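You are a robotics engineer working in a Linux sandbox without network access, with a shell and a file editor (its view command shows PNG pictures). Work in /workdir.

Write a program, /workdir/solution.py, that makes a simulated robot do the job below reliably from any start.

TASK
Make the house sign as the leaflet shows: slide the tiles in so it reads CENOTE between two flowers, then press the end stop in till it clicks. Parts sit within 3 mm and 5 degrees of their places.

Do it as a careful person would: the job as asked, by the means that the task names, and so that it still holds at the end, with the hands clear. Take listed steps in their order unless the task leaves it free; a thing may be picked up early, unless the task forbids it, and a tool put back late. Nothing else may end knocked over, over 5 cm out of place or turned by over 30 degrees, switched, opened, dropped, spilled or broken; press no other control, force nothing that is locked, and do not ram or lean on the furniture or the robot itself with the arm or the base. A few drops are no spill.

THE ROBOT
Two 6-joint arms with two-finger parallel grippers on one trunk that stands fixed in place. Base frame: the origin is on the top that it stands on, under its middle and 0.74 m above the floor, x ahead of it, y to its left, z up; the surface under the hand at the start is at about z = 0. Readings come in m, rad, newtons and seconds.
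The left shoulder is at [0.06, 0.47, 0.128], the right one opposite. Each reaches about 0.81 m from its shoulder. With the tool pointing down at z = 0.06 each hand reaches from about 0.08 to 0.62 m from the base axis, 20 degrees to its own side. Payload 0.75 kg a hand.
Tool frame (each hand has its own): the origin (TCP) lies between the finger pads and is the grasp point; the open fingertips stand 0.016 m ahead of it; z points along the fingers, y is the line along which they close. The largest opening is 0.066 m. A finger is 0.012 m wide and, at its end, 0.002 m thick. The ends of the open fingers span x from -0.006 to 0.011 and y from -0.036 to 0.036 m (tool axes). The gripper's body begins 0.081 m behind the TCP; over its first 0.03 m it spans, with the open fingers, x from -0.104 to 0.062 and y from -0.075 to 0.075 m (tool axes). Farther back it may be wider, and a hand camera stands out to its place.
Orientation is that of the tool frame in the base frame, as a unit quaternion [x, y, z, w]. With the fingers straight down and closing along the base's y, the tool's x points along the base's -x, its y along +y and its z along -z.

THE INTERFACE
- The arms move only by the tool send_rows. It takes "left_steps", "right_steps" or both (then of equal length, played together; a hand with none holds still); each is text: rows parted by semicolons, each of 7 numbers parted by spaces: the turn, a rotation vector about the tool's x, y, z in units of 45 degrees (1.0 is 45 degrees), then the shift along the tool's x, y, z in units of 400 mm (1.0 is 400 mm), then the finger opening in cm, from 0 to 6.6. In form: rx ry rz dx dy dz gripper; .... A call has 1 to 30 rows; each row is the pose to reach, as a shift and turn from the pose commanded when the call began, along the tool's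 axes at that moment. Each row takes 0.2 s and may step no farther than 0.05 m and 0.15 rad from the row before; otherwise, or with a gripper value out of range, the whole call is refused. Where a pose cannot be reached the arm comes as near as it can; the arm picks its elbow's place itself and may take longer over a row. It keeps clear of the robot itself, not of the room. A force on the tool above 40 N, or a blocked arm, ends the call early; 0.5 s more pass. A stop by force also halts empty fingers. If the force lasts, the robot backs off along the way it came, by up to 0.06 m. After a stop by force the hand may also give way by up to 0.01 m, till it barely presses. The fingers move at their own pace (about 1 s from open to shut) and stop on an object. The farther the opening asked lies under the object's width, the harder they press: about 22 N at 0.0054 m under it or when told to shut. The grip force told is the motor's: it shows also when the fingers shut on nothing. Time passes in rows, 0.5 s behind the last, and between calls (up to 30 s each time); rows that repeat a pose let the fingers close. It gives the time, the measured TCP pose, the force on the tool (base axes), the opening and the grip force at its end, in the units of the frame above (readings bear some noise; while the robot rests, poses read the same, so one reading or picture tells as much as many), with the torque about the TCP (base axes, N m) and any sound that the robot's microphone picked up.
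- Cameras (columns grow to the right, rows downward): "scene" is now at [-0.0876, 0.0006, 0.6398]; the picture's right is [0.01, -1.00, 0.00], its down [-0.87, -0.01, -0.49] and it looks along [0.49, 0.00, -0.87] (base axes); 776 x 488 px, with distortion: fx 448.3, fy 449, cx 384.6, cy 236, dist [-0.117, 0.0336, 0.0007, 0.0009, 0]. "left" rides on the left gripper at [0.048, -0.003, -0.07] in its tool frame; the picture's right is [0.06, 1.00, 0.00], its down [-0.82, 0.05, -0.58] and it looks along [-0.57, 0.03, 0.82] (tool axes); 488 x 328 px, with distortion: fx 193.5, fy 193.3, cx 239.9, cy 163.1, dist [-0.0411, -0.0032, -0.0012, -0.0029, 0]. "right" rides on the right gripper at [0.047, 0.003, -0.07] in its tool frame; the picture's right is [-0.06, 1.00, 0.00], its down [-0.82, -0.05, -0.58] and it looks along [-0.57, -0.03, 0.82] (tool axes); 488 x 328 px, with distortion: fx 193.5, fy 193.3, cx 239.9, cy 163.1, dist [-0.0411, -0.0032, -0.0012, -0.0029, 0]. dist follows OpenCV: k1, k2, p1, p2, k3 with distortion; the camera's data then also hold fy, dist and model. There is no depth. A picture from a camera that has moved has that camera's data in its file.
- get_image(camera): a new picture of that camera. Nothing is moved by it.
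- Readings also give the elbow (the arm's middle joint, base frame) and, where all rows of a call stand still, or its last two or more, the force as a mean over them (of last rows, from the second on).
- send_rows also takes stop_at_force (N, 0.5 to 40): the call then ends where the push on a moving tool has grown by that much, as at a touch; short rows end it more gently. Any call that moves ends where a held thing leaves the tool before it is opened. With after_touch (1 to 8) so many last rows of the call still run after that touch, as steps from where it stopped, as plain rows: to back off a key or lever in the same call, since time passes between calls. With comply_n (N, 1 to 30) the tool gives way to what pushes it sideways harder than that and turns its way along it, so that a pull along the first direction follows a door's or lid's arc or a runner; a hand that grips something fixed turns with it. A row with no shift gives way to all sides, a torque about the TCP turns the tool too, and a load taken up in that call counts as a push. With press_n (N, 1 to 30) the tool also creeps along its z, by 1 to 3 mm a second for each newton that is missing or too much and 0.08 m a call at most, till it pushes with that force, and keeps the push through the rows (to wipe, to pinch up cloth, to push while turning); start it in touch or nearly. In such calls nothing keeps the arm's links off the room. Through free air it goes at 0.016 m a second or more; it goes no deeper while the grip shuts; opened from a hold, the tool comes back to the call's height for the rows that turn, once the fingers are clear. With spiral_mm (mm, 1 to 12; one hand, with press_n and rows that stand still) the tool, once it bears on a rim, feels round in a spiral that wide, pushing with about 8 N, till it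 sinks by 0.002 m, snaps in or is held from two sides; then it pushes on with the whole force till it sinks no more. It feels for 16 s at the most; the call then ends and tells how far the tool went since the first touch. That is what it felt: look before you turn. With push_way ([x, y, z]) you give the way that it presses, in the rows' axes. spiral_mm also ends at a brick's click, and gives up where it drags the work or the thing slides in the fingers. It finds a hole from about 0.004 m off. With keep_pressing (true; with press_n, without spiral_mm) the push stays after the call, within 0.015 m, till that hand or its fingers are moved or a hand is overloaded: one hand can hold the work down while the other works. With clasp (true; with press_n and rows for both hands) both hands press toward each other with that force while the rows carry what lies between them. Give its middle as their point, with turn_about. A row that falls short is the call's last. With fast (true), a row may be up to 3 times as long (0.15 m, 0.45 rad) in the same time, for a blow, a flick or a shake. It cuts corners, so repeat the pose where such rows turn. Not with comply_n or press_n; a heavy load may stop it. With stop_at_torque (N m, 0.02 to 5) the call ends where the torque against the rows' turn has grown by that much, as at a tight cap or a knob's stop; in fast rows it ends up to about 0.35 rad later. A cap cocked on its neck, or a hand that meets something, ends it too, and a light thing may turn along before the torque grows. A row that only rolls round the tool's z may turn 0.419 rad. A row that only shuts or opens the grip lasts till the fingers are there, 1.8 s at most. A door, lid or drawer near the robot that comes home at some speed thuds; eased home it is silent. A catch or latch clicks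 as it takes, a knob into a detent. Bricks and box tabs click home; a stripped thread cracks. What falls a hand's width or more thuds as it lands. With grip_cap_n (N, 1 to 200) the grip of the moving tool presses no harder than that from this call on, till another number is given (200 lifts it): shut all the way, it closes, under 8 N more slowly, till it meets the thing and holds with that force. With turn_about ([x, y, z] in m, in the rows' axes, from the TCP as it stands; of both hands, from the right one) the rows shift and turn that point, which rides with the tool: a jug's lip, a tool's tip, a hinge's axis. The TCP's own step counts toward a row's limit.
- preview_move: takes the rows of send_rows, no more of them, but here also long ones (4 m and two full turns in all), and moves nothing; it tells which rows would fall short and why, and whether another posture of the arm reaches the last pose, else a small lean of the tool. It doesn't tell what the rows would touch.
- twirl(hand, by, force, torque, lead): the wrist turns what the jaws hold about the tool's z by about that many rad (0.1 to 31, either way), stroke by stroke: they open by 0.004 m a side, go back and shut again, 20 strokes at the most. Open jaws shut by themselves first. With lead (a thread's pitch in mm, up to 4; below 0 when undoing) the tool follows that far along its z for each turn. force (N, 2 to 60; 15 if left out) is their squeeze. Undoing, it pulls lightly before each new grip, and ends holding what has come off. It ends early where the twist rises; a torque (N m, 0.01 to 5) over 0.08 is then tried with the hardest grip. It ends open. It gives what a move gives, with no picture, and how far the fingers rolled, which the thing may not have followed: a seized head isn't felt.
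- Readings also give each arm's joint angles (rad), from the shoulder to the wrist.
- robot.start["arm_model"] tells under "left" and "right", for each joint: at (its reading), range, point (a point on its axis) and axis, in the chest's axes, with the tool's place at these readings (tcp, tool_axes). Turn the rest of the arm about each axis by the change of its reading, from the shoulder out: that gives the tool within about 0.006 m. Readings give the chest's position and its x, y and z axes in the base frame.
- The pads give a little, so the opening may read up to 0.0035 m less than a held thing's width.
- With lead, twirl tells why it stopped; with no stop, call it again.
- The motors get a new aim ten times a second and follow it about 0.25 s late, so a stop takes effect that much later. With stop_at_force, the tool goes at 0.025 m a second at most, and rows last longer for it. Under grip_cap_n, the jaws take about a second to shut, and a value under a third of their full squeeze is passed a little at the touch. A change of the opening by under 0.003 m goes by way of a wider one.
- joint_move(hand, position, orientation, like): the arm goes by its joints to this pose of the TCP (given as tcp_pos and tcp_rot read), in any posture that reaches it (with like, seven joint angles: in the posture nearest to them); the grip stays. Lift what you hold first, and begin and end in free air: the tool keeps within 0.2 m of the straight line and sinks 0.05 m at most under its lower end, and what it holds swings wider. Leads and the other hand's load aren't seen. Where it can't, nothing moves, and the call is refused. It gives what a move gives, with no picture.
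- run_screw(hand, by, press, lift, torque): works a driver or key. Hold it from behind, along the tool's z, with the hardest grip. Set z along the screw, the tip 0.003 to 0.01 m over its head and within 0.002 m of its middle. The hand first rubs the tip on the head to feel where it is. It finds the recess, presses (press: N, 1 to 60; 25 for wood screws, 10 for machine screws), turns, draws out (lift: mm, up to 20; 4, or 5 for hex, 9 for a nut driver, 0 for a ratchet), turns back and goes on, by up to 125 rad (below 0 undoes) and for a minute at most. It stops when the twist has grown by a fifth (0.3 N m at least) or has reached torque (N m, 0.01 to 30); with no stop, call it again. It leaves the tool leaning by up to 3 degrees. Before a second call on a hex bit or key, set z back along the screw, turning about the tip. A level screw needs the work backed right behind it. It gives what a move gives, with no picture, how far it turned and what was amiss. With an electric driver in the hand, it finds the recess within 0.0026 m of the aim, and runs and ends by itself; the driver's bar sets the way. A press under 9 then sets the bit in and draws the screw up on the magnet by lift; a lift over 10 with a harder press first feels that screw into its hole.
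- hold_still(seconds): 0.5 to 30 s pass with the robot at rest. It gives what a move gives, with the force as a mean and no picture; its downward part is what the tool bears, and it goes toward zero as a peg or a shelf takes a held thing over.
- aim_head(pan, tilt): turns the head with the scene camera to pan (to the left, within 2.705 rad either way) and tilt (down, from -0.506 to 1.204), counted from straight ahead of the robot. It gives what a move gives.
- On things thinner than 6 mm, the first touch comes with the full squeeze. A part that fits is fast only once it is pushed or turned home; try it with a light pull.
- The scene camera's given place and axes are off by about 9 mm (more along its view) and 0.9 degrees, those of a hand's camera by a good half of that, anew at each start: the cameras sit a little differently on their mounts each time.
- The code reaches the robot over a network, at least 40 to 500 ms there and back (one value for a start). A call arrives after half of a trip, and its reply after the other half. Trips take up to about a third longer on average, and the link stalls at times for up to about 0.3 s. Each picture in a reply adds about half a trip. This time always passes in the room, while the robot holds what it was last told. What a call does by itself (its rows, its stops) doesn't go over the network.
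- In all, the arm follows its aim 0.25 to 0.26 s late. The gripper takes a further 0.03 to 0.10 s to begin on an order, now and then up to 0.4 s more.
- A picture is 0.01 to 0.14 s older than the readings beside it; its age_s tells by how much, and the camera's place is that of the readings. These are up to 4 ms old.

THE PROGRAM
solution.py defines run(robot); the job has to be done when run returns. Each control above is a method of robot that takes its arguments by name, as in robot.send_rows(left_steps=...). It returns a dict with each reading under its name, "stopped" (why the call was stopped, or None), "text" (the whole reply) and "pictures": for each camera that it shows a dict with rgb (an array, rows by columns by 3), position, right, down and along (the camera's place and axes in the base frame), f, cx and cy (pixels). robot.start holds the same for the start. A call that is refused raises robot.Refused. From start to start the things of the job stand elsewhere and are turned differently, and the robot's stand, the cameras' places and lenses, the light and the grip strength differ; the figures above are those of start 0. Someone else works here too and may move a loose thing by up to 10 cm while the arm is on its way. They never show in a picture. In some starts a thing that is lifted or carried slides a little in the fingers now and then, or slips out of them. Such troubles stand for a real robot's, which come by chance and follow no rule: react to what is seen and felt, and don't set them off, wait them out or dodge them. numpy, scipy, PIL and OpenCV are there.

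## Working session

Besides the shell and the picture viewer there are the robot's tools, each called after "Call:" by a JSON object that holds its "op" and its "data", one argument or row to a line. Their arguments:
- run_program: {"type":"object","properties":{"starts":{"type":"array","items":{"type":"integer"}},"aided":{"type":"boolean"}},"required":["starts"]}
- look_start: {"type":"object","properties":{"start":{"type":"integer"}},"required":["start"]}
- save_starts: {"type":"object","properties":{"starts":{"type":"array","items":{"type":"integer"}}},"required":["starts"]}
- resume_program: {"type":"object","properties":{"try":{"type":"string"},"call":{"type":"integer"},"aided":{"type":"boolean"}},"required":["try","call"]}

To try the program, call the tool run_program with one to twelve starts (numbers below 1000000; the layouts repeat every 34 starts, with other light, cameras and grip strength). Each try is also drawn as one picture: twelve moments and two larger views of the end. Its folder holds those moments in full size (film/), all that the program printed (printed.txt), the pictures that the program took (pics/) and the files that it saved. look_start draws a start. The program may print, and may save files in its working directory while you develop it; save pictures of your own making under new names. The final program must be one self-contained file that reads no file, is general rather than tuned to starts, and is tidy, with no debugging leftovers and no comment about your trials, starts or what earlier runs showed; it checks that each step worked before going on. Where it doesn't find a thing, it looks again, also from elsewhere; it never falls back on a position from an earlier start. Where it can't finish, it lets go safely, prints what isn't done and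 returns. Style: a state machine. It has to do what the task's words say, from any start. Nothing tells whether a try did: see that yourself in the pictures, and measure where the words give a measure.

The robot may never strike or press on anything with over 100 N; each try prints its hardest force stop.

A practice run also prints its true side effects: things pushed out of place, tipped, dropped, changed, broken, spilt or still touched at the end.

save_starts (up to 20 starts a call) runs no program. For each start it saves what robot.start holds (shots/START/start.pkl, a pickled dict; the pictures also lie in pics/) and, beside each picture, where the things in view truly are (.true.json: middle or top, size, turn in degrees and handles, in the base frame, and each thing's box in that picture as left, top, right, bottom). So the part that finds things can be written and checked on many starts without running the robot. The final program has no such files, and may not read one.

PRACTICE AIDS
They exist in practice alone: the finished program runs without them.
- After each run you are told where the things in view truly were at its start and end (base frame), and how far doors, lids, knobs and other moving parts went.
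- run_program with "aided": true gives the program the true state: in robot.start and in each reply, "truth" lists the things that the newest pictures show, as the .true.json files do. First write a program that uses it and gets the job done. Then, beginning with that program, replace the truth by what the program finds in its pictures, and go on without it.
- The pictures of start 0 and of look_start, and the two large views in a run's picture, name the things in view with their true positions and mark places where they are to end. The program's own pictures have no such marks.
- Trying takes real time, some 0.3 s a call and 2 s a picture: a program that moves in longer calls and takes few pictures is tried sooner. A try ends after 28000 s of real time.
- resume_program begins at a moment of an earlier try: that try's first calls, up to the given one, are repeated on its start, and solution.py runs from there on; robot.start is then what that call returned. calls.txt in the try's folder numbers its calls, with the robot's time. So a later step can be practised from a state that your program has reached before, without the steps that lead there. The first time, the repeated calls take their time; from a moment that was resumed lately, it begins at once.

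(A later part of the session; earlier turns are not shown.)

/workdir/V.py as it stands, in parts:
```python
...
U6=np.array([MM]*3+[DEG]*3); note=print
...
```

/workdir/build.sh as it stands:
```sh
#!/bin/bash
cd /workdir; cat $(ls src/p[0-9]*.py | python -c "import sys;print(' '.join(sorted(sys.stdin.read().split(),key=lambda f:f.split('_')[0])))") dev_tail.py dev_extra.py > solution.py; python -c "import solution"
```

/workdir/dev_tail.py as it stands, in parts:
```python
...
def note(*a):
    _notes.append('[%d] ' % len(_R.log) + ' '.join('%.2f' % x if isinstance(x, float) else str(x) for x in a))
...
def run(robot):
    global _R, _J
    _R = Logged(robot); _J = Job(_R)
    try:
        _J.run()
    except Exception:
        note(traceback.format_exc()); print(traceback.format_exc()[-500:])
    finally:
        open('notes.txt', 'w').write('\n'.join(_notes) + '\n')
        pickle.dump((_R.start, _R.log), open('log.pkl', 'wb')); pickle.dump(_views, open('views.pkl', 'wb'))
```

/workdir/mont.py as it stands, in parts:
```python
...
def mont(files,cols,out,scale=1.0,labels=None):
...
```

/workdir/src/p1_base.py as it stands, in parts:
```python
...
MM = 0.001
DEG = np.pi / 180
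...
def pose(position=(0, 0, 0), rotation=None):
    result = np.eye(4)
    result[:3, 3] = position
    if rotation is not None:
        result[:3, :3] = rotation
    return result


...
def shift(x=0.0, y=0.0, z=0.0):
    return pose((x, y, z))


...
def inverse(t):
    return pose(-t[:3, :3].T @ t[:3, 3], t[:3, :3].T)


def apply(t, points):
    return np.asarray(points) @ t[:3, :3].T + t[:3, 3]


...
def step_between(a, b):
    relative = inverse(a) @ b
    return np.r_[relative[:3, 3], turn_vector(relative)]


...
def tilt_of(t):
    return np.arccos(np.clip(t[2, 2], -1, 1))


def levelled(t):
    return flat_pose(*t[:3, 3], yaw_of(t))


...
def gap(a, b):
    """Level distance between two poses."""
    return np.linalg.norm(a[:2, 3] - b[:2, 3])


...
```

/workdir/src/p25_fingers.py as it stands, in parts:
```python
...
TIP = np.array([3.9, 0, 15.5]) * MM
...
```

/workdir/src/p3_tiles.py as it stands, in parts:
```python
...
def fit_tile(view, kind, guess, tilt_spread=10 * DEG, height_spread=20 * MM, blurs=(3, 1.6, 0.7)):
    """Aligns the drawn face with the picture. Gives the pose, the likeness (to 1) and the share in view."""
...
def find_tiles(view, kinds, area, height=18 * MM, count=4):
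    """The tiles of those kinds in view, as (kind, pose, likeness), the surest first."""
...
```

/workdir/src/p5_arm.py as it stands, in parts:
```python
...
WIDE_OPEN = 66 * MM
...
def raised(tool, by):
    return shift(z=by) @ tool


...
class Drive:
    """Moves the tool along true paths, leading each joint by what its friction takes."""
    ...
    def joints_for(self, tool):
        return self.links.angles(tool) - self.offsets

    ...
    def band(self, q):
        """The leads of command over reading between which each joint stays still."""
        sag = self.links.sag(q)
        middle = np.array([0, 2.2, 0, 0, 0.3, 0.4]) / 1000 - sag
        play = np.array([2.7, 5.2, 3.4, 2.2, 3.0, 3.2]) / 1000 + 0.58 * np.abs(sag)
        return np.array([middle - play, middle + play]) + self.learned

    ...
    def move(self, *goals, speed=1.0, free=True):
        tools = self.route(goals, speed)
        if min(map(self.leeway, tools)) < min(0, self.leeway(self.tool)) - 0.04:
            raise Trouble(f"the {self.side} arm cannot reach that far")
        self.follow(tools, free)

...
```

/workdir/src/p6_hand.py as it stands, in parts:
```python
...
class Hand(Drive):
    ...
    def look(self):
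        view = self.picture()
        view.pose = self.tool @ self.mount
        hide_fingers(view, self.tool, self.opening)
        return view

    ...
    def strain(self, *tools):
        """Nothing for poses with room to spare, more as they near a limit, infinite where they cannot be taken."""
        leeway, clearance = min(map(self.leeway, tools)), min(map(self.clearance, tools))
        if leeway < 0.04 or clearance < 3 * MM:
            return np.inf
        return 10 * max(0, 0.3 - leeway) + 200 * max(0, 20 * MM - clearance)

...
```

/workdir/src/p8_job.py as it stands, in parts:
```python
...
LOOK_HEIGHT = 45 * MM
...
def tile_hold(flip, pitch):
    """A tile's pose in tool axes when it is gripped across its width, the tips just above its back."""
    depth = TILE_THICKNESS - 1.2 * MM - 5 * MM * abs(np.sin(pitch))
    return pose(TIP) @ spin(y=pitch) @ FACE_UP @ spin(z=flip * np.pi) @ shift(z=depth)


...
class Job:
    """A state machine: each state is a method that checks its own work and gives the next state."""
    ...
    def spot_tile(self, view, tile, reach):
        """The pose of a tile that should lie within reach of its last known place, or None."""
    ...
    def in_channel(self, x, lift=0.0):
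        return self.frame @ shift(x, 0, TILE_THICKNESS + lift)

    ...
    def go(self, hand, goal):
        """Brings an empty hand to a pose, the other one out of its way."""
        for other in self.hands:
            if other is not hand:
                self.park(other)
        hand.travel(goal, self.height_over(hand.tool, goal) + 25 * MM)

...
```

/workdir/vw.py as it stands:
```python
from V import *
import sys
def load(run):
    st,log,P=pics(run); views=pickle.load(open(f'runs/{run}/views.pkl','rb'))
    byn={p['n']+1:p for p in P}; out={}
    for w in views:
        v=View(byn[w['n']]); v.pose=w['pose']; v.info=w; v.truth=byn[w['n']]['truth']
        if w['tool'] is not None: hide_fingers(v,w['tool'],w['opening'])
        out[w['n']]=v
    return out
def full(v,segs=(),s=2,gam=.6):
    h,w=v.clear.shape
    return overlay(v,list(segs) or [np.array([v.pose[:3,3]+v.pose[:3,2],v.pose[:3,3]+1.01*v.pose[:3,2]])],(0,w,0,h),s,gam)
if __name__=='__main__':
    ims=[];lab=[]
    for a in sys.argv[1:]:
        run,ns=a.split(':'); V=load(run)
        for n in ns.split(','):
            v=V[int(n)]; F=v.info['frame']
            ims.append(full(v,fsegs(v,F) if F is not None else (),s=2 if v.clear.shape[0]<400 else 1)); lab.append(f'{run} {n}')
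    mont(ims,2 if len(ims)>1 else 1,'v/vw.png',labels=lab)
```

```bash
cd /workdir && cat > nt.sh <<'E'
#!/bin/bash
# nt.sh run from to
awk -v a=$2 -v b=$3 '/^\[[0-9]+\]/{n=substr($1,2)+0} n>=a && n<=b' runs/$1/notes.txt | grep -v "in line" | sed "s/'//g; s/  */ /g" | cut -c1-${4:-170}
E
chmod +x nt.sh; grep -n "TROUBLE" runs/009_*/notes.txt | cut -c1-150; grep -h "home\|pushed" runs/009_start{4,22}/notes.txt; ./nt.sh 009_start0 92 150 | grep -v "^[A-Z*] \["
```

```text
runs/009_start0/notes.txt:100:[73] TROUBLE the tile did not slide in
runs/009_start0/notes.txt:159:[113] TROUBLE the tile did not slide in
runs/009_start0/notes.txt:191:[130] TROUBLE the tile does not lie flat in the mouth
runs/009_start0/notes.txt:223:[146] TROUBLE the tile does not lie flat in the mouth
runs/009_start0/notes.txt:226:[148] TROUBLE the frame is not in sight
runs/009_start10/notes.txt:93:[78] TROUBLE the left arm stopped short (stopped in row 9 (left hand): the held thing left the tool; the commanded pose 
runs/009_start10/notes.txt:267:[240] TROUBLE the right arm stopped short (stopped in row 17 (right hand): the held thing left the tool; the commanded 
runs/009_start10/notes.txt:314:[284] TROUBLE the tile did not slide in
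runs/009_start10/notes.txt:332:[293] TROUBLE no tile is in the fingers
runs/009_start10/notes.txt:350:[303] TROUBLE no tile is in the fingers
runs/009_start2/notes.txt:99:[92] TROUBLE the tile did not slide in
runs/009_start2/notes.txt:127:[103] TROUBLE the frame is not where it was
runs/009_start2/notes.txt:156:[121] TROUBLE the frame is not where it was
runs/009_start2/notes.txt:188:[140] TROUBLE the tile is not between the fingers
runs/009_start2/notes.txt:192:[141] TROUBLE the left arm stopped short (stopped in row 26 (left hand): the held thing left the tool; the commanded pos
runs/009_start22/notes.txt:128:[122] TROUBLE no tile is in the fingers
runs/009_start25/notes.txt:88:[75] TROUBLE no tile is in the fingers
runs/009_start25/notes.txt:112:[83] TROUBLE no tile is in the fingers
runs/009_start25/notes.txt:239:[200] TROUBLE the tile did not slide in
runs/009_start25/notes.txt:266:[210] TROUBLE the frame is not where it was
runs/009_start25/notes.txt:294:[222] TROUBLE the frame is not where it was
[226] == push_home 8 right 394.40
[228] home -6.17 [ 0.   -0.01  0.79  0.17 -0.21  0.32]
[231] pushed [ 1.98 -0.09  0.55] [-2.3, -6.5, -1.1]
[234] home -31.10 [ 0.   -0.54  1.09  0.   -0.2   0.19]
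[236] pushed [ 2.71 -0.67  0.04] [-7.1, -10.8, -2.5]
[239] home -32.90 [ 0.    0.04  1.28  0.1  -0.11  0.3 ]
[254] == push_home 8 right 558.70
[256] home -15.85 [ 0.    0.08  1.68 -0.73  0.05  0.26]
[258] pushed [ 3.16  0.55 -0.04] [-0.8, -7.9, -0.2]
[261] home -30.20 [ 0.   -0.14  2.09 -0.87  0.15 -0.6 ]
[263] pushed [ 3.62  0.28 -0.57] [-3.1, -13.4, -0.6]
[266] home -32.62 [ 0.   -0.    2.27 -0.82  0.38 -0.42]
[92] slide 1 [0.11 1.04 1.86] [-0.3, -5.0, -1.5]
[94] frame {rim: (126, 0.89), end: (30, 0.97), slot: (26, 0.96), lip: (89, 0.8)} [ 0.7 -0.4 -0.24 -0.03 -0.53 0.58]
[94] spot C 1.00 0.85 [ 0.32 -0.48 1.24 -1.41 1.04 -0.07]
[94] slid [-0.38 0.24 1.47 -1.4 1.05 -0.65]
[94] == fetch_tile 2 right 198.20
[94] plan E 0.18 left [0. 0. 0.] False
[97] spot E 0.99 1.00 [ 1.57 -2.15 6.58 0.82 -0.19 -0.06]
[98] grasp miss [-0.2 -0.05 1.09]
[99] gripped 47.10 20.90
[99] == lay_tile 2 left 211.90
[101] held 0.95 [ 0.08 -0.46 -1.6 0.75 -0.19 -0.08]
[101] frame {rim: (39, 0.74), end: (0, 0.0), slot: (9, 1.0), lip: (36, 0.44)} [ 0.41 2.64 -0.93 0.05 -0.04 -0.5 ]
[103] held 0.95 [-0.01 0.01 -0.07 0.13 0.01 0.03]
[103] frame {rim: (29, 0.83), end: (0, 0.0), slot: (13, 0.77), lip: (24, 0.25)} [ 0.02 2.52 -0.84 0.08 -0.03 -0.44]
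[105] above [-0.11 0.31 8.86 -0.07 0.11 0.06]
[106] down [-0.19 0.03 0.15 -0.05 -0.23 0.12]
[109] held 0.97 [-0.32 -0.23 1.75 0.83 0.41 -0.03]
[109] laid [-0.47 0.02 0.1 0.9 0.07 0.08] tip [41.8 0.44 2.31]
[109] == slide_tile 2 left 226.30
[110] slide 0.50 [ 1.87 -0.27 1.93] [3.0, -13.0, 0.5]
[111] slide 1 [1.76 0.2 3.97] [0.0, 1.9, -0.5]
[113] frame {rim: (116, 0.76), end: (27, 1.0), slot: (26, 0.0), lip: (87, 0.55)} [-2.76 0.62 -0.42 0.15 -0.18 0.72]
[113] spot E 0.99 0.96 [26.07 0.49 -0.93 1.59 0.94 1.91]
[113] slid [28.83 -0.1 -0.51 1.59 0.93 1.19]
[113] TROUBLE the tile did not slide in
[113] == recover 2 left 235.20
[113] == survey 2 left 235.20
[115] survey 3 [ 162.94 -46.59 9.82 -0. -0. -102.7 ] 
[115] == fetch_tile 3 left 241.40
[115] plan N 0.18 left [0. 0. 0.] False
[117] spot N 1.00 1.00 [ 0.28 -1.2 1.01 -0.77 0.12 0.17]
[118] grasp miss [1.45 0.04 0.82]
[120] gripped 47.20 19.60
[120] == lay_tile 3 left 254.70
[122] held 0.98 [ 0.09 -0.45 0.49 0.21 -0.64 -0.08]
[122] frame {rim: (36, 0.89), end: (0, 0.0), slot: (8, 0.62), lip: (36, 0.28)} [ 3.02 1.81 -1.39 0.02 -0.07 0.33]
[124] held 0.99 [-0.01 0.01 0.01 -0.06 -0.1 0.01]
[124] frame {rim: (19, 0.11), end: (0, 0.0), slot: (16, 0.06), lip: (21, 1.0)} [-0.11 0.78 -0.36 -0.01 -0. 0.01]
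[124] frame {rim: (17, 0.0), end: (0, 0.0), slot: (7, 0.86), lip: (27, 0.85)} [12.9 1.33 -0.44 0. -0. 0.53]
[126] above [ 0.23 0.3 7.63 0.02 0.05 -0.07]
[127] down [ 0.16 0.9 1.53 0.14 -0.06 0.01]
[130] held 0.87 [ 6.26 0.02 -8.19 0.14 20.79 -0.49]
[130] laid [ 7.26 1.35 -3.45 0.4 20.63 -0.4 ] tip [42.84 3.19 6.24]
[130] TROUBLE the tile does not lie flat in the mouth
[130] == recover 3 left 270.50
[130] == survey 3 left 270.50
[132] survey 3 [ 159.8 -59.42 9.84 -0. -0. -102.8 ] 
[132] == fetch_tile 3 left 276.70
[132] plan N 2.19 right [ 0. -16. 0.] False
[134] spot N 0.99 1.00 [-1.14 0.32 0.77 -1.35 -0.26 -0.7 ]
[135] grasp miss [-0.47 -0.81 0.77]
[136] gripped 47.50 20.70
[136] == lay_tile 3 right 289.90
[138] held 0.98 [ 0.08 0.44 -0.4 1.24 -0.11 -0.04]
[138] frame {rim: (49, 0.76), end: (0, 0.0), slot: (8, 0.75), lip: (46, 0.41)} [ 6.7 -0.52 -0.99 0.03 -0.07 -0.28]
[140] held 0.98 [-0.01 0. -0.01 0.04 -0.1 0.03]
[140] frame {rim: (58, 0.43), end: (0, 0.0), slot: (12, 0.42), lip: (34, 0.32)} [ 8.58 -0.79 0.12 0.04 -0.07 -0.93]
[140] frame {rim: (42, 0.64), end: (0, 0.0), slot: (11, 0.64), lip: (35, 0.2)} [ 8.12 0.16 -1.1 -0.03 0.01 -0.04]
[142] above [-0.12 -0.19 8.4 -0.2 -0.15 -0.06]
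[143] down [-0.53 0.09 1.17 -0.1 0.34 -0.1 ]
[146] held 0.90 [ 1.14 0.05 -2.71 -0.15 17.41 0. ]
[146] laid [ 0.6 0.14 -1.54 -0.23 17.74 -0.12] tip [41.37 -0.74 5.22]
[146] TROUBLE the tile does not lie flat in the mouth
[146] == recover 3 right 304.60
[146] == survey 3 right 304.60
[148] TROUBLE the frame is not in sight
```

```bash
cd /workdir && ./nt.sh 009_start2 72 104 | grep -v "^[A-Z*] \["; grep -h " slide 0\| slide 1" runs/009*/notes.txt | sed 's/\[/ /g;s/\]/ /g' | awk '{printf "%s:%.1f,%.1f,%.1f  ", $3,$4,$5,$6; if($3==1) print ""}'
```

```text
[73] frame {rim: (122, 0.73), end: (30, 1.0), slot: (26, 1.0), lip: (91, 0.51)} [ 0.32 0.43 0.18 0.06 -0.26 -0.25]
[73] spot * 0.98 0.87 [-0.36 1.02 1.97 -0.31 0.26 -0.09]
[73] slid [-0.68 0.45 1.79 -0.32 0.26 0.16]
[73] == fetch_tile 1 left 171.10
[73] plan C 0.91 left [ -0. -0. -180.] False
[75] spot C 1.00 1.00 [ 0.78 -0.73 3.53 0.68 0.17 -0.19]
[76] grasp miss [0.36 0.14 0.32]
[77] gripped 46.90 30.30
[77] == lay_tile 1 left 180.10
[80] held 0.99 [ 0.02 -1.28 -0.55 0.59 -0.02 -0.11]
[80] frame {rim: (1, 1.0), end: (2, 1.0), slot: (21, 1.0), lip: (24, 1.0)} [ 0.24 2.44 -0.45 0. 0.04 0.26]
[82] held 0.99 [-0.01 0. -0.01 -0.03 0.15 0. ]
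[82] frame {rim: (30, 0.27), end: (0, 0.0), slot: (13, 0.77), lip: (19, 0.74)} [ 0.14 -0.27 -1.79 0.1 0.03 -0.45]
[84] above [-0.4 -0.04 9.22 0.07 0.1 0.06]
[85] down [-1.85 -0.43 4.22 0.02 0.57 0.14]
[88] held 0.99 [ 0.06 0.18 0.04 -1.87 0.25 -0.06]
[88] laid [-2.03 -0.44 4.47 -1.97 0.83 0.08] tip [39.84 0.95 6.49]
[88] == slide_tile 1 left 201.40
[89] slide 0.50 [ 0.06 -0.24 1.67] [-2.6, 5.7, -1.3]
[90] slide 1 [-0.36 0.43 1.68] [0.6, -2.9, 3.8]
[92] frame {rim: (55, 0.85), end: (31, 1.0), slot: (26, 0.04), lip: (75, 0.79)} [-0.55 3.2 1.82 0.1 0.16 0.87]
[92] spot C 1.00 0.95 [25.01 1.9 2.44 0.31 0.62 -0.34]
[92] slid [25.54 -1.22 0.61 0.32 0.62 -1.2 ]
[92] TROUBLE the tile did not slide in
[92] == recover 1 left 210.80
[92] == survey 1 left 210.80
[94] survey 2 [191.82 107.24 10.36 0. 0. 97.19] 
[94] == fetch_tile 2 left 216.50
[94] plan E 3.27 left [ 37.42 -0. -176.07] False
[97] spot E 1.00 1.00 [ 0.87 -2.66 3.76 0.57 0.01 0.26]
[99] grasp miss [0.05 0.31 0.65]
[100] gripped 46.90 29.80
[100] == lay_tile 2 left 236.70
[103] held 0.85 [ 0.01 -1.15 -0.43 1.47 0.26 -0.13]
[103] frame {rim: (43, 0.91), end: (0, 0.0), slot: (10, 0.3), lip: (34, 0.12)} [-0.71 -1.25 -0.5 -0. -0.02 0.51]
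[103] frame {rim: (43, 0.86), end: (0, 0.0), slot: (7, 0.29), lip: (37, 0.11)} [ 6.43 -1.28 -0.37 -0. -0.03 0.48]
[103] frame {rim: (42, 0.83), end: (0, 0.0), slot: (12, 0.33), lip: (29, 0.03)} [-13.48 -1.78 0.12 -0.01 -0.02 0.33]
[103] frame {rim: (53, 0.11), end: (0, 0.0), slot: (18, 0.17), lip: (33, 1.0)} [-0.56 9.63 0.09 0.01 -0.03 0.66]
[103] frame {rim: (43, 0.0), end: (0, 0.0), slot: (4, 0.0), lip: (34, 0.5)} [-0.38 -8.48 -0.01 0. -0.01 0.31]
[103] TROUBLE the frame is not where it was
[103] == recover 2 left 245.80
[103] == put_back 2 left 245.80
0.50:0.1,-0.2,1.6  1:0.3,0.2,0.7  
0.50:1.0,-0.1,2.5  1:0.9,0.6,3.5  
0.50:-0.5,1.4,1.5  1:0.1,1.0,1.9  
0.50:1.9,-0.3,1.9  1:1.8,0.2,4.0  
0.50:1.0,-0.3,0.9  1:0.3,-0.5,0.6  
0.50:0.5,-0.5,1.1  1:0.5,-0.8,1.2  
0.50:1.4,-1.4,1.8  1:0.6,-1.4,1.2  
0.50:1.3,-0.6,1.9  1:0.6,-0.8,0.7  
0.50:1.5,-1.0,2.3  1:1.0,-1.7,3.9  
0.50:1.7,-0.7,1.8  1:3.4,-1.8,3.5  
0.50:2.3,-2.0,1.9  1:1.7,-2.4,3.9  
0.50:0.0,-0.9,3.7  1:-0.4,-0.8,3.8  
0.50:0.4,-1.4,0.1  1:0.2,-0.7,0.8  
0.50:0.1,-0.2,1.7  1:-0.4,0.4,1.7  
0.50:2.4,-0.1,-0.1  1:1.2,-0.0,-0.3  
0.50:1.4,-0.0,0.8  1:1.0,0.5,0.6  
0.50:1.6,0.5,0.2  1:1.4,0.6,0.1  
0.50:1.8,0.0,0.1  1:1.7,0.2,0.5  
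0.50:1.0,0.3,-0.5  1:1.6,0.2,-0.1  
0.50:1.9,0.0,0.4  1:1.4,-0.1,0.3  
0.50:0.4,0.5,0.2  1:1.9,0.6,0.7  
0.50:1.1,-0.1,-0.3  1:2.6,0.2,-0.1  
0.50:-0.5,-0.1,1.0  1:0.6,-0.8,2.4  
0.50:0.9,-0.2,-0.4  1:0.5,0.8,0.3  
0.50:0.8,-0.1,0.4  1:1.1,-0.4,1.3  
0.50:0.5,0.6,0.2  1:1.0,0.3,0.7  
0.50:-0.4,-0.2,1.9  1:-0.1,-0.8,2.3  
0.50:1.0,-0.1,-0.6  1:0.1,-0.1,0.9  
0.50:1.3,0.2,-0.2  1:0.8,-0.5,-0.7  
0.50:-0.0,0.8,0.8  1:0.8,0.1,1.0  
0.50:0.6,0.6,0.1  1:0.7,0.2,0.3  
0.50:0.8,-0.6,-0.1  1:0.9,-0.9,0.6  
0.50:0.7,0.6,-0.5  1:1.8,-0.3,-0.3  
0.50:1.7,-0.5,0.4  1:1.0,0.9,0.3  
0.50:1.0,1.1,2.2  1:2.2,0.7,2.8  
```

```bash
cd /workdir && ./nt.sh 009_start25 70 83 | grep -v "^[A-Z*] \["; ./nt.sh 009_start25 188 200 | grep -v "^[A-Z*] \["; ./nt.sh 009_start22 117 122| grep -v "^[A-Z*] \["; ./nt.sh 009_start10 275 293| grep -v "^[A-Z*] \["
```

```text
[70] spot C 0.99 1.00 [ 0.76 -2.07 3.81 -0.59 0.17 -0.02]
[73] grasp miss [-0.2 -0.2 1.79]
[75] gripped 38.10 0.10
[75] TROUBLE no tile is in the fingers
[75] == recover 1 left 144.60
[77] == survey 1 left 146.70
[79] survey 1 [163.92 77.74 10.52 0. 0. 91.86] 
[79] == fetch_tile 1 left 151.70
[79] plan C 0.55 left [0. 0. 0.] False
[81] spot C 0.99 1.00 [ 0.48 -1.26 2.88 -0.46 0.55 0.07]
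[82] grasp miss [-0.23 0.61 1.11]
[83] gripped 38.00 0.10
[83] TROUBLE no tile is in the fingers
[83] == recover 1 left 164.00
[189] held 0.99 [-0.01 -0.01 -0.01 0.02 0.1 -0.01]
[189] frame {rim: (5, 0.8), end: (0, 0.0), slot: (14, 0.86), lip: (17, 0.76)} [ 0.77 1.18 -1.08 0.07 0.01 -0.29]
[192] above [ 0.12 0.52 8.86 -0.07 -0.01 -0.04]
[193] down [-0.22 0.35 1.98 -0.03 0.34 -0.19]
[196] held 0.99 [-0.1 0.24 0.17 0.49 -0.5 0.06]
[196] laid [-0.35 0.27 2.15 0.35 -0.16 -0.13] tip [41.71 -0.73 3.6 ]
[196] == slide_tile 4 left 364.10
[197] slide 0.50 [-0.36 -0.16 1.89] [0.4, -0.9, -0.6]
[198] slide 1 [-0.11 -0.75 2.34] [-0.7, 0.9, -0.9]
[200] frame {rim: (60, 1.0), end: (29, 1.0), slot: (26, 0.0), lip: (76, 0.8)} [-0.64 -0.15 1.25 -0.13 -0.27 0.04]
[200] spot O 0.99 0.96 [ 29.17 -0.16 1.79 -0.84 -0.79 179.77]
[200] slid [29.81 -0. 0.54 0.5 -0.54 -0.27]
[200] TROUBLE the tile did not slide in
[200] == recover 4 left 371.90
[200] == survey 4 left 371.90
[117] spot N 0.99 1.00 [-3.09 0.52 -4.72 0.36 0.4 -0.44]
[120] grasp miss [ 2.5 -1.33 5.3 ]
[122] gripped 37.90 0.60
[122] TROUBLE no tile is in the fingers
[122] == recover 3 left 276.20
[275] held 0.90 [0. 0. 0.02 0.09 0.02 0. ]
[275] frame {rim: (4, 0.0), end: (0, 0.0), slot: (12, 1.0), lip: (16, 1.0)} [ 1.94 0.91 -1.62 0.05 -0.01 0.29]
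[276] above [-0.27 0.33 8.99 0.08 -0. 0.03]
[277] down [ 0.18 0.1 2.19 -0.42 0.12 0.03]
[280] held 0.92 [-0.05 -0.01 -1.39 0.49 -0.62 0.02]
[280] laid [ 0.13 0.08 1.3 0.1 -0.62 0.06] tip [42.2 1.61 1.6 ]
[280] == slide_tile 7 left 574.40
[281] slide 0.50 [ 0.03 -0.95 3.69] [-5.8, 9.8, -2.6]
[282] slide 1 [-0.4 -0.77 3.79] [1.8, -1.5, 0.7]
[284] frame {rim: (60, 1.0), end: (27, 1.0), slot: (26, 0.12), lip: (64, 0.78)} [-1.07 -0.49 0.56 0.09 -0.02 0.24]
[284] spot * 0.99 1.00 [ 29.19 -1.05 0.85 -0.1 -0.39 -179.61]
[284] slid [30.26 -0.61 0.29 -0.25 0.07 0.15]
[284] TROUBLE the tile did not slide in
[284] == recover 7 left 583.20
[284] == survey 7 left 583.20
[286] survey 7 [308.21 59.31 11.02 0. 0. 64.31] 
[286] == fetch_tile 7 left 588.40
[286] plan * 0.12 left [ -0. -0. -180.] False
[288] spot * 0.98 1.00 [-0.93 1.9 2.5 0.42 -0.35 0.16]
[291] grasp miss [ 0.32 -0.78 5.25]
[293] gripped 38.30 0.20
[293] TROUBLE no tile is in the fingers
[293] == recover 7 left 606.80
```

```bash
cd /workdir && grep -h "mount\|offsets" runs/009_start{25,10,0,2}/notes.txt | cut -c1-200; ./nt.sh 009_start25 66 92 | grep -v "^[EO*NT] \[" | grep "C \|plan\|grasp\|grip\|held"; python - <<'E'
from vw import *
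V=load('009_start25')
print([n for n in V if 60<n<100])
ims=[]
for n in [n for n in V if 66<n<95 and V[n].info['side']!='scene'][:4]:
    v=V[n]; ims.append(full(v,s=1,gam=.8))
    for t in v.truth or []:
        if 'letter' in t['name'] and abs(t['centre'][1]-.023)<.03: print(n,t['centre'],t['yaw'])
    for k,p,l in find_tiles(v,['C'],(.3,.5,-.1,.15)): print(n,step_between(np.eye(4),p)/U6)
mont(ims,2,'v/a.png')
E
```

```text
[6] right mount 0.99 [-0.58 -1.56  2.67 -0.01  0.12 -0.19]
[13] left mount 0.97 [ 3.34 -3.34 -1.35  0.05  0.13  0.16]
[33] offsets [array([-1.24,  0.25, -0.05,  1.88, -1.23, -0.33]), array([-2.3 , -0.36,  0.66,  4.38,  1.79, -0.77])] [ 3.91  3.56 -4.43 -0.85  1.24  1.32] 
[6] left mount 0.98 [ 3.15 -2.28  1.7   0.26 -0.04  0.26]
[14] right mount 0.97 [ 2.61 -1.93  3.46 -0.06  0.13  0.18]
[34] offsets [array([ 0.08, -0.2 ,  0.77,  0.22, -0.1 ,  1.33]), array([ 0.  , -0.07,  0.15,  1.18, -1.1 ,  4.57])] [ 3.15 -1.25  2.89 -0.28  0.23  0.22] 
[6] left mount 0.99 [ 4.13  2.29  7.    0.33 -0.02  0.26]
[13] right mount 0.92 [-3.51 -3.43  4.22  0.27  0.18 -0.25]
[33] offsets [array([-1.14, -0.88,  1.56,  1.69, -0.45, -3.08]), array([-1.51,  0.02, -0.12,  3.79,  3.29, -0.14])] [ -6.75   6.01 -15.72  -0.67   0.64   0.2 ] 
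[6] left mount 0.83 [ 1.35  1.87 -1.36  0.23  0.09 -0.01]
[13] right mount 0.99 [-2.11 -1.18  0.59  0.    0.2  -0.18]
[33] offsets [array([-0.74,  0.22,  0.29,  2.45, -0.3 , -1.07]), array([ 1.54,  0.29,  0.11, -2.85, -1.41, -1.42])] [ 2.1  -8.07 10.    0.81 -0.5  -1.15] 
[68] plan C 0.55 left [0. 0. 0.] False
[70] spot C 0.99 1.00 [ 0.76 -2.07 3.81 -0.59 0.17 -0.02]
[73] grasp miss [-0.2 -0.2 1.79]
[75] gripped 38.10 0.10
C [405.57 23. 17.48 -0.12 -0.3 -91.05] 
[79] plan C 0.55 left [0. 0. 0.] False
[81] spot C 0.99 1.00 [ 0.48 -1.26 2.88 -0.46 0.55 0.07]
[82] grasp miss [-0.23 0.61 1.11]
[83] gripped 38.00 0.10
C [405.46 18.59 17.78 0.33 0.12 -91.23] 
[87] plan C 0.83 left [0. 0. 0.] False
[89] spot C 0.99 1.00 [ 0.61 -1.01 2.3 -0.41 -0.02 0.1 ]
[90] grasp miss [ 0.08 -0.17 -0.04]
[91] gripped 47.40 20.20
[64, 68, 70, 79, 81, 87, 89, 94, 96]
68 [0.405, 0.023, 0.016] -90.0
68 [391.97  23.3   25.4   -0.61   1.49 -91.64]
70 [0.405, 0.023, 0.016] -90.0
70 [404.37  20.8   20.17  -0.02   0.35 -90.84]
81 [0.405, 0.025, 0.016] -90.0
81 [404.3   22.56  20.36  -0.04   0.49 -90.98]
89 [0.405, 0.02, 0.016] -90.0
89 [404.43  17.99  20.08  -0.     0.44 -91.12]
```

View /workdir/v/a.png

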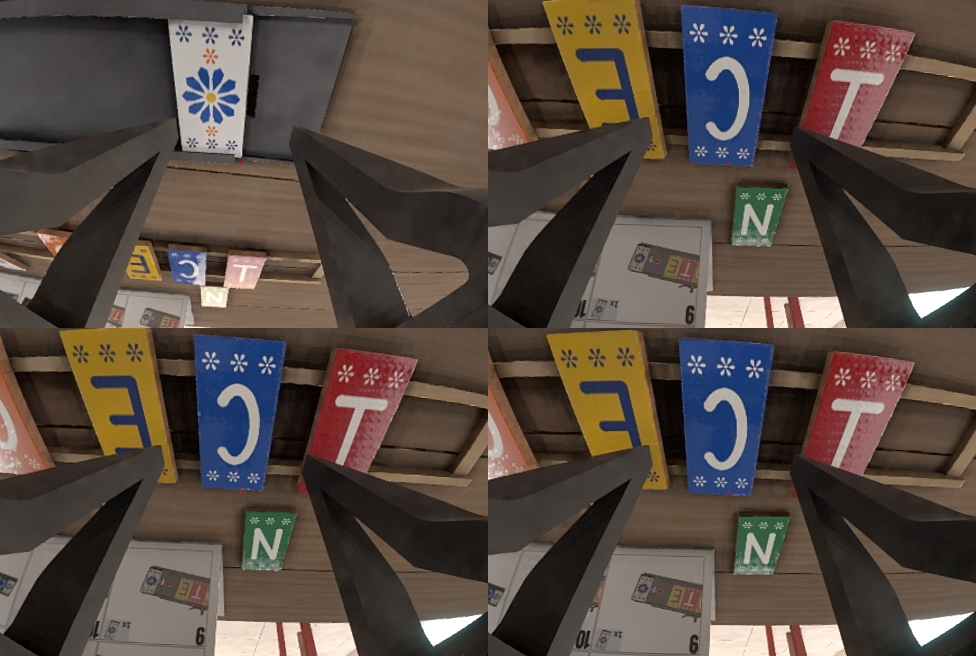

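```bash
cd /workdir && cat >> dev_tail.py <<'E'
_moves = []
_follow = Drive.follow
def _f(self, tools, free=True):
    q0, learned = self.q.copy(), self.learned.copy()
    _follow(self, tools, free)
    _moves.append(dict(n=len(_R.log), side=self.side, q0=q0, path=np.array([self.joints_for(t) for t in tools]), q=self.q.copy(), free=free, learned=learned, band=self.band(self.q) - self.learned, opening=self.opening))
Drive.follow = _f
E
sed -i "s/pickle.dump(_views, open('views.pkl', 'wb'))/pickle.dump(_views, open('views.pkl', 'wb')); pickle.dump(_moves, open('moves.pkl', 'wb'))/" dev_tail.py
cp dev_extra.py dev_stop_pics.py
cat > dev_extra.py <<'E'
def _touch(self):
    for hand in self.hands:
        order = sorted([t for t in self.tiles if tilt_of(t.pose) < 3 * DEG], key=lambda t: gap(t.pose, pose(hand.links.shoulder)))
        for tile, pitch in ((order[0], 0), (order[2], 0), (order[1], 20)):
            hold = min((tile_hold(f, pitch * DEG) for f in (0, 1)), key=lambda h: abs(hand.joints_for(tile.pose @ inverse(h))[5]))
            hand.asked_opening = WIDE_OPEN
            if not np.isfinite(hand.strain(tile.pose @ inverse(hold))): continue
            self.go(hand, tile.pose @ inverse(hold) @ shift(z=-LOOK_HEIGHT))
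            seen = levelled(self.spot_tile(hand.look(), tile, 0.05))
            hand.asked_opening = 30 * MM
            g = seen @ inverse(hold); g[2, 3] += seen[2, 3] - apply(g, TIP)[2]
            hand.move(raised(g, 8 * MM))
            v = hand.look(); s2, l, _ = fit_tile(v, tile.kind, seen)
            out = []
            for h in (4, 2, 0, -2, -4, -6):
                hand.move(raised(g, h * MM), free=False)
                out.append((apply(hand.tool, TIP)[2] - seen[2, 3]) / MM)
            v = hand.look(); s3, l3, _ = fit_tile(v, tile.kind, seen)
            note('TOUCH', hand.side, pitch, gap(seen, pose(hand.links.shoulder)), 'face', seen[2, 3] / MM, s2[2, 3] / MM, s3[2, 3] / MM, np.array(out), 'tip over face by camera', apply(inverse(s3) @ hand.tool, TIP)[2] / MM)
            hand.move(raised(g, 30 * MM))
    # slides in free air over the mouth
    for hand in self.hands:
        for flip in (0, 1):
            hold = tile_hold(flip, 0); a, b, c = (self.in_channel(x * MM, 30 * MM) @ inverse(hold) for x in (42, 4, -34))
            if not np.isfinite(hand.strain(a, c)): continue
            for speed in (0.35, 1, 0.15):
                self.go(hand, raised(a, 9 * MM)); hand.move(a, speed=0.5)
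                out = []
                for g in (b, c):
                    hand.move(g, speed=speed, free=False); out.append((apply(hand.tool, TIP) - apply(g, TIP)) @ self.frame[:3, :3] / MM)
                note('AIR', hand.side, flip, speed, *out)
Job.fetch_tile = _touch
E
./build.sh
```

```text
(no output)
```

Call:
{"op": "run_program", "data": {
  "starts": [0,25,10,2],
  "aided": true
}}

```text
start 0: the program ran to its end; ended at 355 s after 161 calls; force stops 0; side effects: none; picture: runs/010_start0/film.png
truly, at the start (base frame, m): iron sign frame middle [0.22, 0.114, 0.01], turned -102.0 degrees; flower tile middle [0.41, -0.122, 0.016], turned -85.0 degrees; letter tile middle [0.405, 0.12, 0.016], turned -90.0 degrees; letter tile middle [0.404, -0.272, 0.016], turned 97.0 degrees; letter tile middle [0.405, 0.283, 0.016], turned -85.0 degrees; letter tile middle [0.405, -0.04, 0.016], turned -90.0 degrees; letter tile middle [0.41, 0.201, 0.016], turned 91.0 degrees; letter tile middle [0.406, 0.033, 0.016], turned -85.0 degrees; flower tile middle [0.428, -0.194, 0.015], turned -90.0 degrees; end stop middle [0.25, -0.33, 0.017], turned -90.0 degrees; leaflet middle [0.612, -0.042, 0.133], turned -96.0 degrees
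truly, at the end (base frame, m): iron sign frame middle [0.22, 0.114, 0.01], turned -102.0 degrees; flower tile middle [0.412, -0.12, 0.016], turned -85.0 degrees; letter tile middle [0.405, 0.12, 0.016], turned -90.0 degrees; letter tile middle [0.404, -0.271, 0.016], turned 97.0 degrees; letter tile middle [0.405, 0.283, 0.016], turned -85.0 degrees; letter tile middle [0.405, -0.04, 0.016], turned -90.0 degrees; letter tile middle [0.411, 0.201, 0.016], turned 91.0 degrees; letter tile middle [0.406, 0.033, 0.016], turned -85.0 degrees; flower tile middle [0.428, -0.194, 0.015], turned -90.0 degrees; end stop middle [0.25, -0.33, 0.017], turned -90.0 degrees; leaflet middle [0.612, -0.042, 0.133], turned -96.0 degrees

start 25: the program ran to its end; ended at 233 s after 124 calls; force stops 0; side effects: none; picture: runs/010_start25/film.png
truly, at the start (base frame, m): iron sign frame middle [0.161, -0.096, 0.01], turned 93.0 degrees; flower tile middle [0.429, -0.207, 0.015], turned -90.0 degrees; letter tile middle [0.405, 0.023, 0.016], turned -90.0 degrees; letter tile middle [0.405, -0.38, 0.016], turned 90.0 degrees; letter tile middle [0.531, 0.063, 0.004], turned -89.0 degrees; letter tile middle [0.402, -0.142, 0.016], turned -92.0 degrees; letter tile middle [0.405, 0.1, 0.016], turned 90.0 degrees; letter tile middle [0.403, -0.045, 0.016], turned -88.0 degrees; flower tile middle [0.462, -0.301, 0.012], turned -84.0 degrees; end stop middle [0.244, -0.386, 0.007], turned 62.0 degrees; leaflet middle [0.639, -0.193, 0.133], turned -89.0 degrees
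truly, at the end (base frame, m): iron sign frame middle [0.161, -0.096, 0.01], turned 93.0 degrees; flower tile middle [0.429, -0.207, 0.015], turned -90.0 degrees; letter tile middle [0.406, 0.022, 0.016], turned -90.0 degrees; letter tile middle [0.405, -0.38, 0.016], turned 90.0 degrees; letter tile middle [0.531, 0.063, 0.004], turned -89.0 degrees; letter tile middle [0.403, -0.141, 0.016], turned -92.0 degrees; letter tile middle [0.405, 0.1, 0.016], turned 90.0 degrees; letter tile middle [0.403, -0.045, 0.016], turned -88.0 degrees; flower tile middle [0.469, -0.271, 0.012], turned -83.0 degrees; end stop middle [0.244, -0.386, 0.007], turned 62.0 degrees

start 10: the program ran to its end; ended at 286 s after 136 calls; force stops 0; side effects: none; picture: runs/010_start10/film.png
truly, at the start (base frame, m): iron sign frame middle [0.224, -0.091, 0.01], turned 64.0 degrees; flower tile middle [0.458, -0.174, 0.016], turned -96.0 degrees; letter tile middle [0.447, 0.057, 0.016], turned -88.0 degrees; letter tile middle [0.456, -0.337, 0.016], turned 86.0 degrees; letter tile middle [0.449, 0.239, 0.016], turned -88.0 degrees; letter tile middle [0.447, -0.077, 0.016], turned -90.0 degrees; letter tile middle [0.459, 0.167, 0.016], turned 94.0 degrees; letter tile middle [0.455, -0.01, 0.016], turned -90.0 degrees; flower tile middle [0.459, -0.266, 0.016], turned -92.0 degrees; end stop middle [0.355, -0.391, 0.007], turned 158.0 degrees; leaflet middle [0.667, -0.031, 0.133], turned -97.0 degrees
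truly, at the end (base frame, m): iron sign frame middle [0.224, -0.091, 0.01], turned 64.0 degrees; flower tile middle [0.459, -0.173, 0.016], turned -96.0 degrees; letter tile middle [0.448, 0.056, 0.016], turned -89.0 degrees; letter tile middle [0.457, -0.337, 0.016], turned 86.0 degrees; letter tile middle [0.45, 0.239, 0.016], turned -88.0 degrees; letter tile middle [0.447, -0.077, 0.016], turned -90.0 degrees; letter tile middle [0.461, 0.166, 0.016], turned 94.0 degrees; letter tile middle [0.455, -0.01, 0.016], turned -90.0 degrees; flower tile middle [0.461, -0.264, 0.016], turned -92.0 degrees; end stop middle [0.355, -0.391, 0.007], turned 158.0 degrees; leaflet middle [0.667, -0.031, 0.133], turned -97.0 degrees

start 2: the program ran to its end; ended at 284 s after 123 calls; force stops 0; side effects: none; picture: runs/010_start2/film.png
truly, at the start (base frame, m): iron sign frame middle [0.202, -0.064, 0.01], turned 97.0 degrees; flower tile middle [0.418, -0.167, 0.016], turned -91.0 degrees; letter tile middle [0.457, 0.064, 0.016], turned -90.0 degrees; letter tile middle [0.432, -0.316, 0.015], turned 88.0 degrees; letter tile middle [0.322, 0.252, 0.004], turned -61.0 degrees; letter tile middle [0.393, -0.099, 0.012], turned -86.0 degrees; letter tile middle [0.455, 0.15, 0.016], turned 90.0 degrees; letter tile middle [0.463, -0.007, 0.016], turned -90.0 degrees; flower tile middle [0.452, -0.238, 0.016], turned -92.0 degrees; end stop middle [0.3, -0.38, 0.017], turned -90.0 degrees; leaflet middle [0.636, -0.144, 0.133], turned -89.0 degrees
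truly, at the end (base frame, m): iron sign frame middle [0.202, -0.064, 0.01], turned 97.0 degrees; flower tile middle [0.418, -0.167, 0.016], turned -91.0 degrees; letter tile middle [0.457, 0.064, 0.016], turned -90.0 degrees; letter tile middle [0.432, -0.316, 0.015], turned 88.0 degrees; letter tile middle [0.323, 0.252, 0.004], turned -61.0 degrees; letter tile middle [0.393, -0.099, 0.012], turned -86.0 degrees; letter tile middle [0.456, 0.149, 0.016], turned 90.0 degrees; letter tile middle [0.464, -0.006, 0.016], turned -90.0 degrees; flower tile middle [0.453, -0.238, 0.016], turned -92.0 degrees; end stop middle [0.3, -0.38, 0.017], turned -90.0 degrees
```

```bash
cd /workdir && for s in 0 25 10 2; do echo start $s; grep "TOUCH\|AIR\|TROUB" runs/010_start$s/notes.txt | sed 's/  */ /g; s/tip over face by camera/cam/' | cut -c6-150; done
```

```text
start 0
TOUCH left 0 0.39 face 20.56 20.76 20.97 [ 2.86 0.38 -0.42 -1.11 -1.21 -1.23] cam -1.65
TOUCH left 0 0.48 face 20.64 20.31 20.93 [ 3.46 1.16 1.05 -0.9 -1.14 -1.24] cam -1.53
TOUCH left 20 0.43 face 19.91 20.30 20.47 [4.95 1.1 1.3 1.13 0.92 0.92] cam 0.36
TOUCH right 0 0.39 face 20.00 20.66 20.49 [ 4.19 2.09 0.06 -0.24 -0.38 -0.52] cam -1.00
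TOUCH right 0 0.55 face 19.64 19.56 20.04 [ 4.89 1.03 1.44 -1.11 -1.15 -1.16] cam -1.56
 TOUCH right 20 0.49 face 19.58 19.67 19.31 [3.4 1.5 1.19 1.26 1.13 1.01] cam 1.27
 AIR left 0 0.35 [ 0.14 0.31 -3.3 ] [ 0. -0.2 -2.14]
 AIR left 0 1 [-0.23 0.57 -1.02] [ 0.05 -0.86 -0.55]
 AIR left 0 0.15 [ 0.06 -0.81 -0.13] [ 0.69 -0.45 -0.24]
 AIR left 1 0.35 [ 1.35 0.34 -1.14] [-0.11 0.48 -0.36]
 AIR left 1 1 [-0.04 -0.15 -1.44] [ 0.09 -0.49 -0.76]
 AIR left 1 0.15 [-0.05 0.59 0.26] [ 0.91 -0.33 0.23]
 AIR right 0 0.35 [0.2 0.26 0.95] [-0.67 0.29 1.07]
 AIR right 0 1 [-0.2 -1.04 1.45] [-0.22 0.38 1.95]
 AIR right 0 0.15 [-1.01 0.94 2.93] [-0.26 -0.72 2.6 ]
 AIR right 1 0.35 [-0.89 -0.08 2.27] [0.34 0.13 3.42]
 AIR right 1 1 [-0.18 0.65 2.97] [-0.37 0.38 4.6 ]
 AIR right 1 0.15 [-0.27 0.93 4.05] [-0.22 0.67 4.96]
start 25
TOUCH left 0 0.51 face 20.56 20.62 20.42 [ 4.1 2.39 0.07 -1.22 -2.02 -2.01] cam -1.87
TOUCH left 20 0.57 face 18.94 19.40 19.87 [3.3 3.5 1.11 1.16 1.29 1.2 ] cam 0.28
TOUCH right 0 0.35 face 20.38 20.97 20.77 [ 4.51 3.07 0.28 -1.04 -1.17 -1.18] cam -1.58
TOUCH right 0 0.54 face 18.97 19.91 19.92 [ 5.95 2.82 0.16 -0.34 -0.33 -0.3 ] cam -1.25
TOUCH right 20 0.47 face 19.64 19.47 20.06 [4.64 3.35 1.07 0.96 0.84 0.81] cam 0.40
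 AIR left 0 0.35 [-0.45 0.46 -0.61] [ 0.3 -0.39 -0.49]
 AIR left 0 1 [ 0.13 -0.49 -0. ] [-0.13 0.76 0.7 ]
 AIR left 0 0.15 [-0.41 0.52 1.43] [ 0.46 -0.3 1.43]
 AIR left 1 0.35 [0.34 0.3 1.11] [-0.64 0.71 1.41]
 AIR left 1 1 [ 0.17 -0.4 1.72] [ 0.51 -0.99 1.81]
 AIR left 1 0.15 [-0.05 -0.09 3.03] [ 0.03 -0.87 3.83]
start 10
TOUCH left 0 0.45 face 20.57 20.39 20.62 [ 3.67 2.58 0.59 -1.28 -1.59 -1.61] cam -1.66
TOUCH left 0 0.56 face 21.04 20.04 20.73 [ 2.61 3.01 1.13 -1.27 -1.21 -0.22] cam 0.08
TOUCH left 20 0.50 face 20.42 20.36 20.16 [3.49 1.39 1.8 0.42 0.51 0.31] cam 0.56
TOUCH right 0 0.42 face 20.04 21.24 20.87 [ 3.1 2.8 0.11 0.01 0.01 -0.1 ] cam -0.92
TOUCH right 0 0.50 face 20.05 20.43 20.49 [ 3.39 2.39 -0.02 -0.32 -0.82 -0.83] cam -1.26
 TOUCH right 20 0.45 face 20.70 21.01 20.99 [4.21 1.67 1.09 1.22 1.03 0.95] cam 0.67
 AIR left 0 0.35 [-0.92 -0.48 0.42] [ 1.03 -0.9 1.01]
 AIR left 0 1 [ 0.17 -0.61 1.91] [ 0.06 -0.18 2.31]
 AIR left 0 0.15 [ 0.59 -1.21 3.51] [ 1.03 -1.1 3.2 ]
 AIR left 1 0.35 [-0.14 0.05 2.32] [ 0.5 -0.37 4.77]
 AIR left 1 1 [ 1.02 -0.24 3.4 ] [-0.52 -0.29 4.39]
 AIR left 1 0.15 [-0.32 0.24 3.61] [-0.4 -0.63 6.06]
start 2
TOUCH left 0 0.34 face 8.52 8.58 8.89 [ 4.57 2.39 -1.02 -0.72 -1.73 -1.83] cam -2.23
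TOUCH left 0 0.57 face 19.72 19.18 19.46 [ 6.05 3.63 -1.46 -1.75 -1.89 -1.98] cam -1.74
TOUCH left 20 0.51 face 19.95 20.25 19.98 [4.5 1.98 0.58 0.95 0.7 0.49] cam 0.44
TOUCH right 0 0.46 face 20.24 20.29 20.12 [ 4.21 1.61 0. -1.29 -1.39 -1.39] cam -1.28
TOUCH right 20 0.62 face 20.65 21.02 20.74 [3.01 1.41 1.23 1.01 0.81 0.82] cam 0.74
 AIR left 0 0.35 [ 0.17 -0.16 0.11] [-0.01 0.35 -0.18]
 AIR left 0 1 [ 0.08 -0.12 0.98] [ 0.67 -0.05 -0.28]
 AIR left 0 0.15 [0.22 0.13 0.61] [ 1.01 -0.35 1.25]
 AIR left 1 0.35 [0.63 0. 0.88] [ 0.76 -0.09 1.02]
 AIR left 1 1 [0.32 0.26 1.89] [0.23 0.44 0.73]
 AIR left 1 0.15 [ 0.39 -0.44 1.49] [ 0.36 -0.15 1.12]
```

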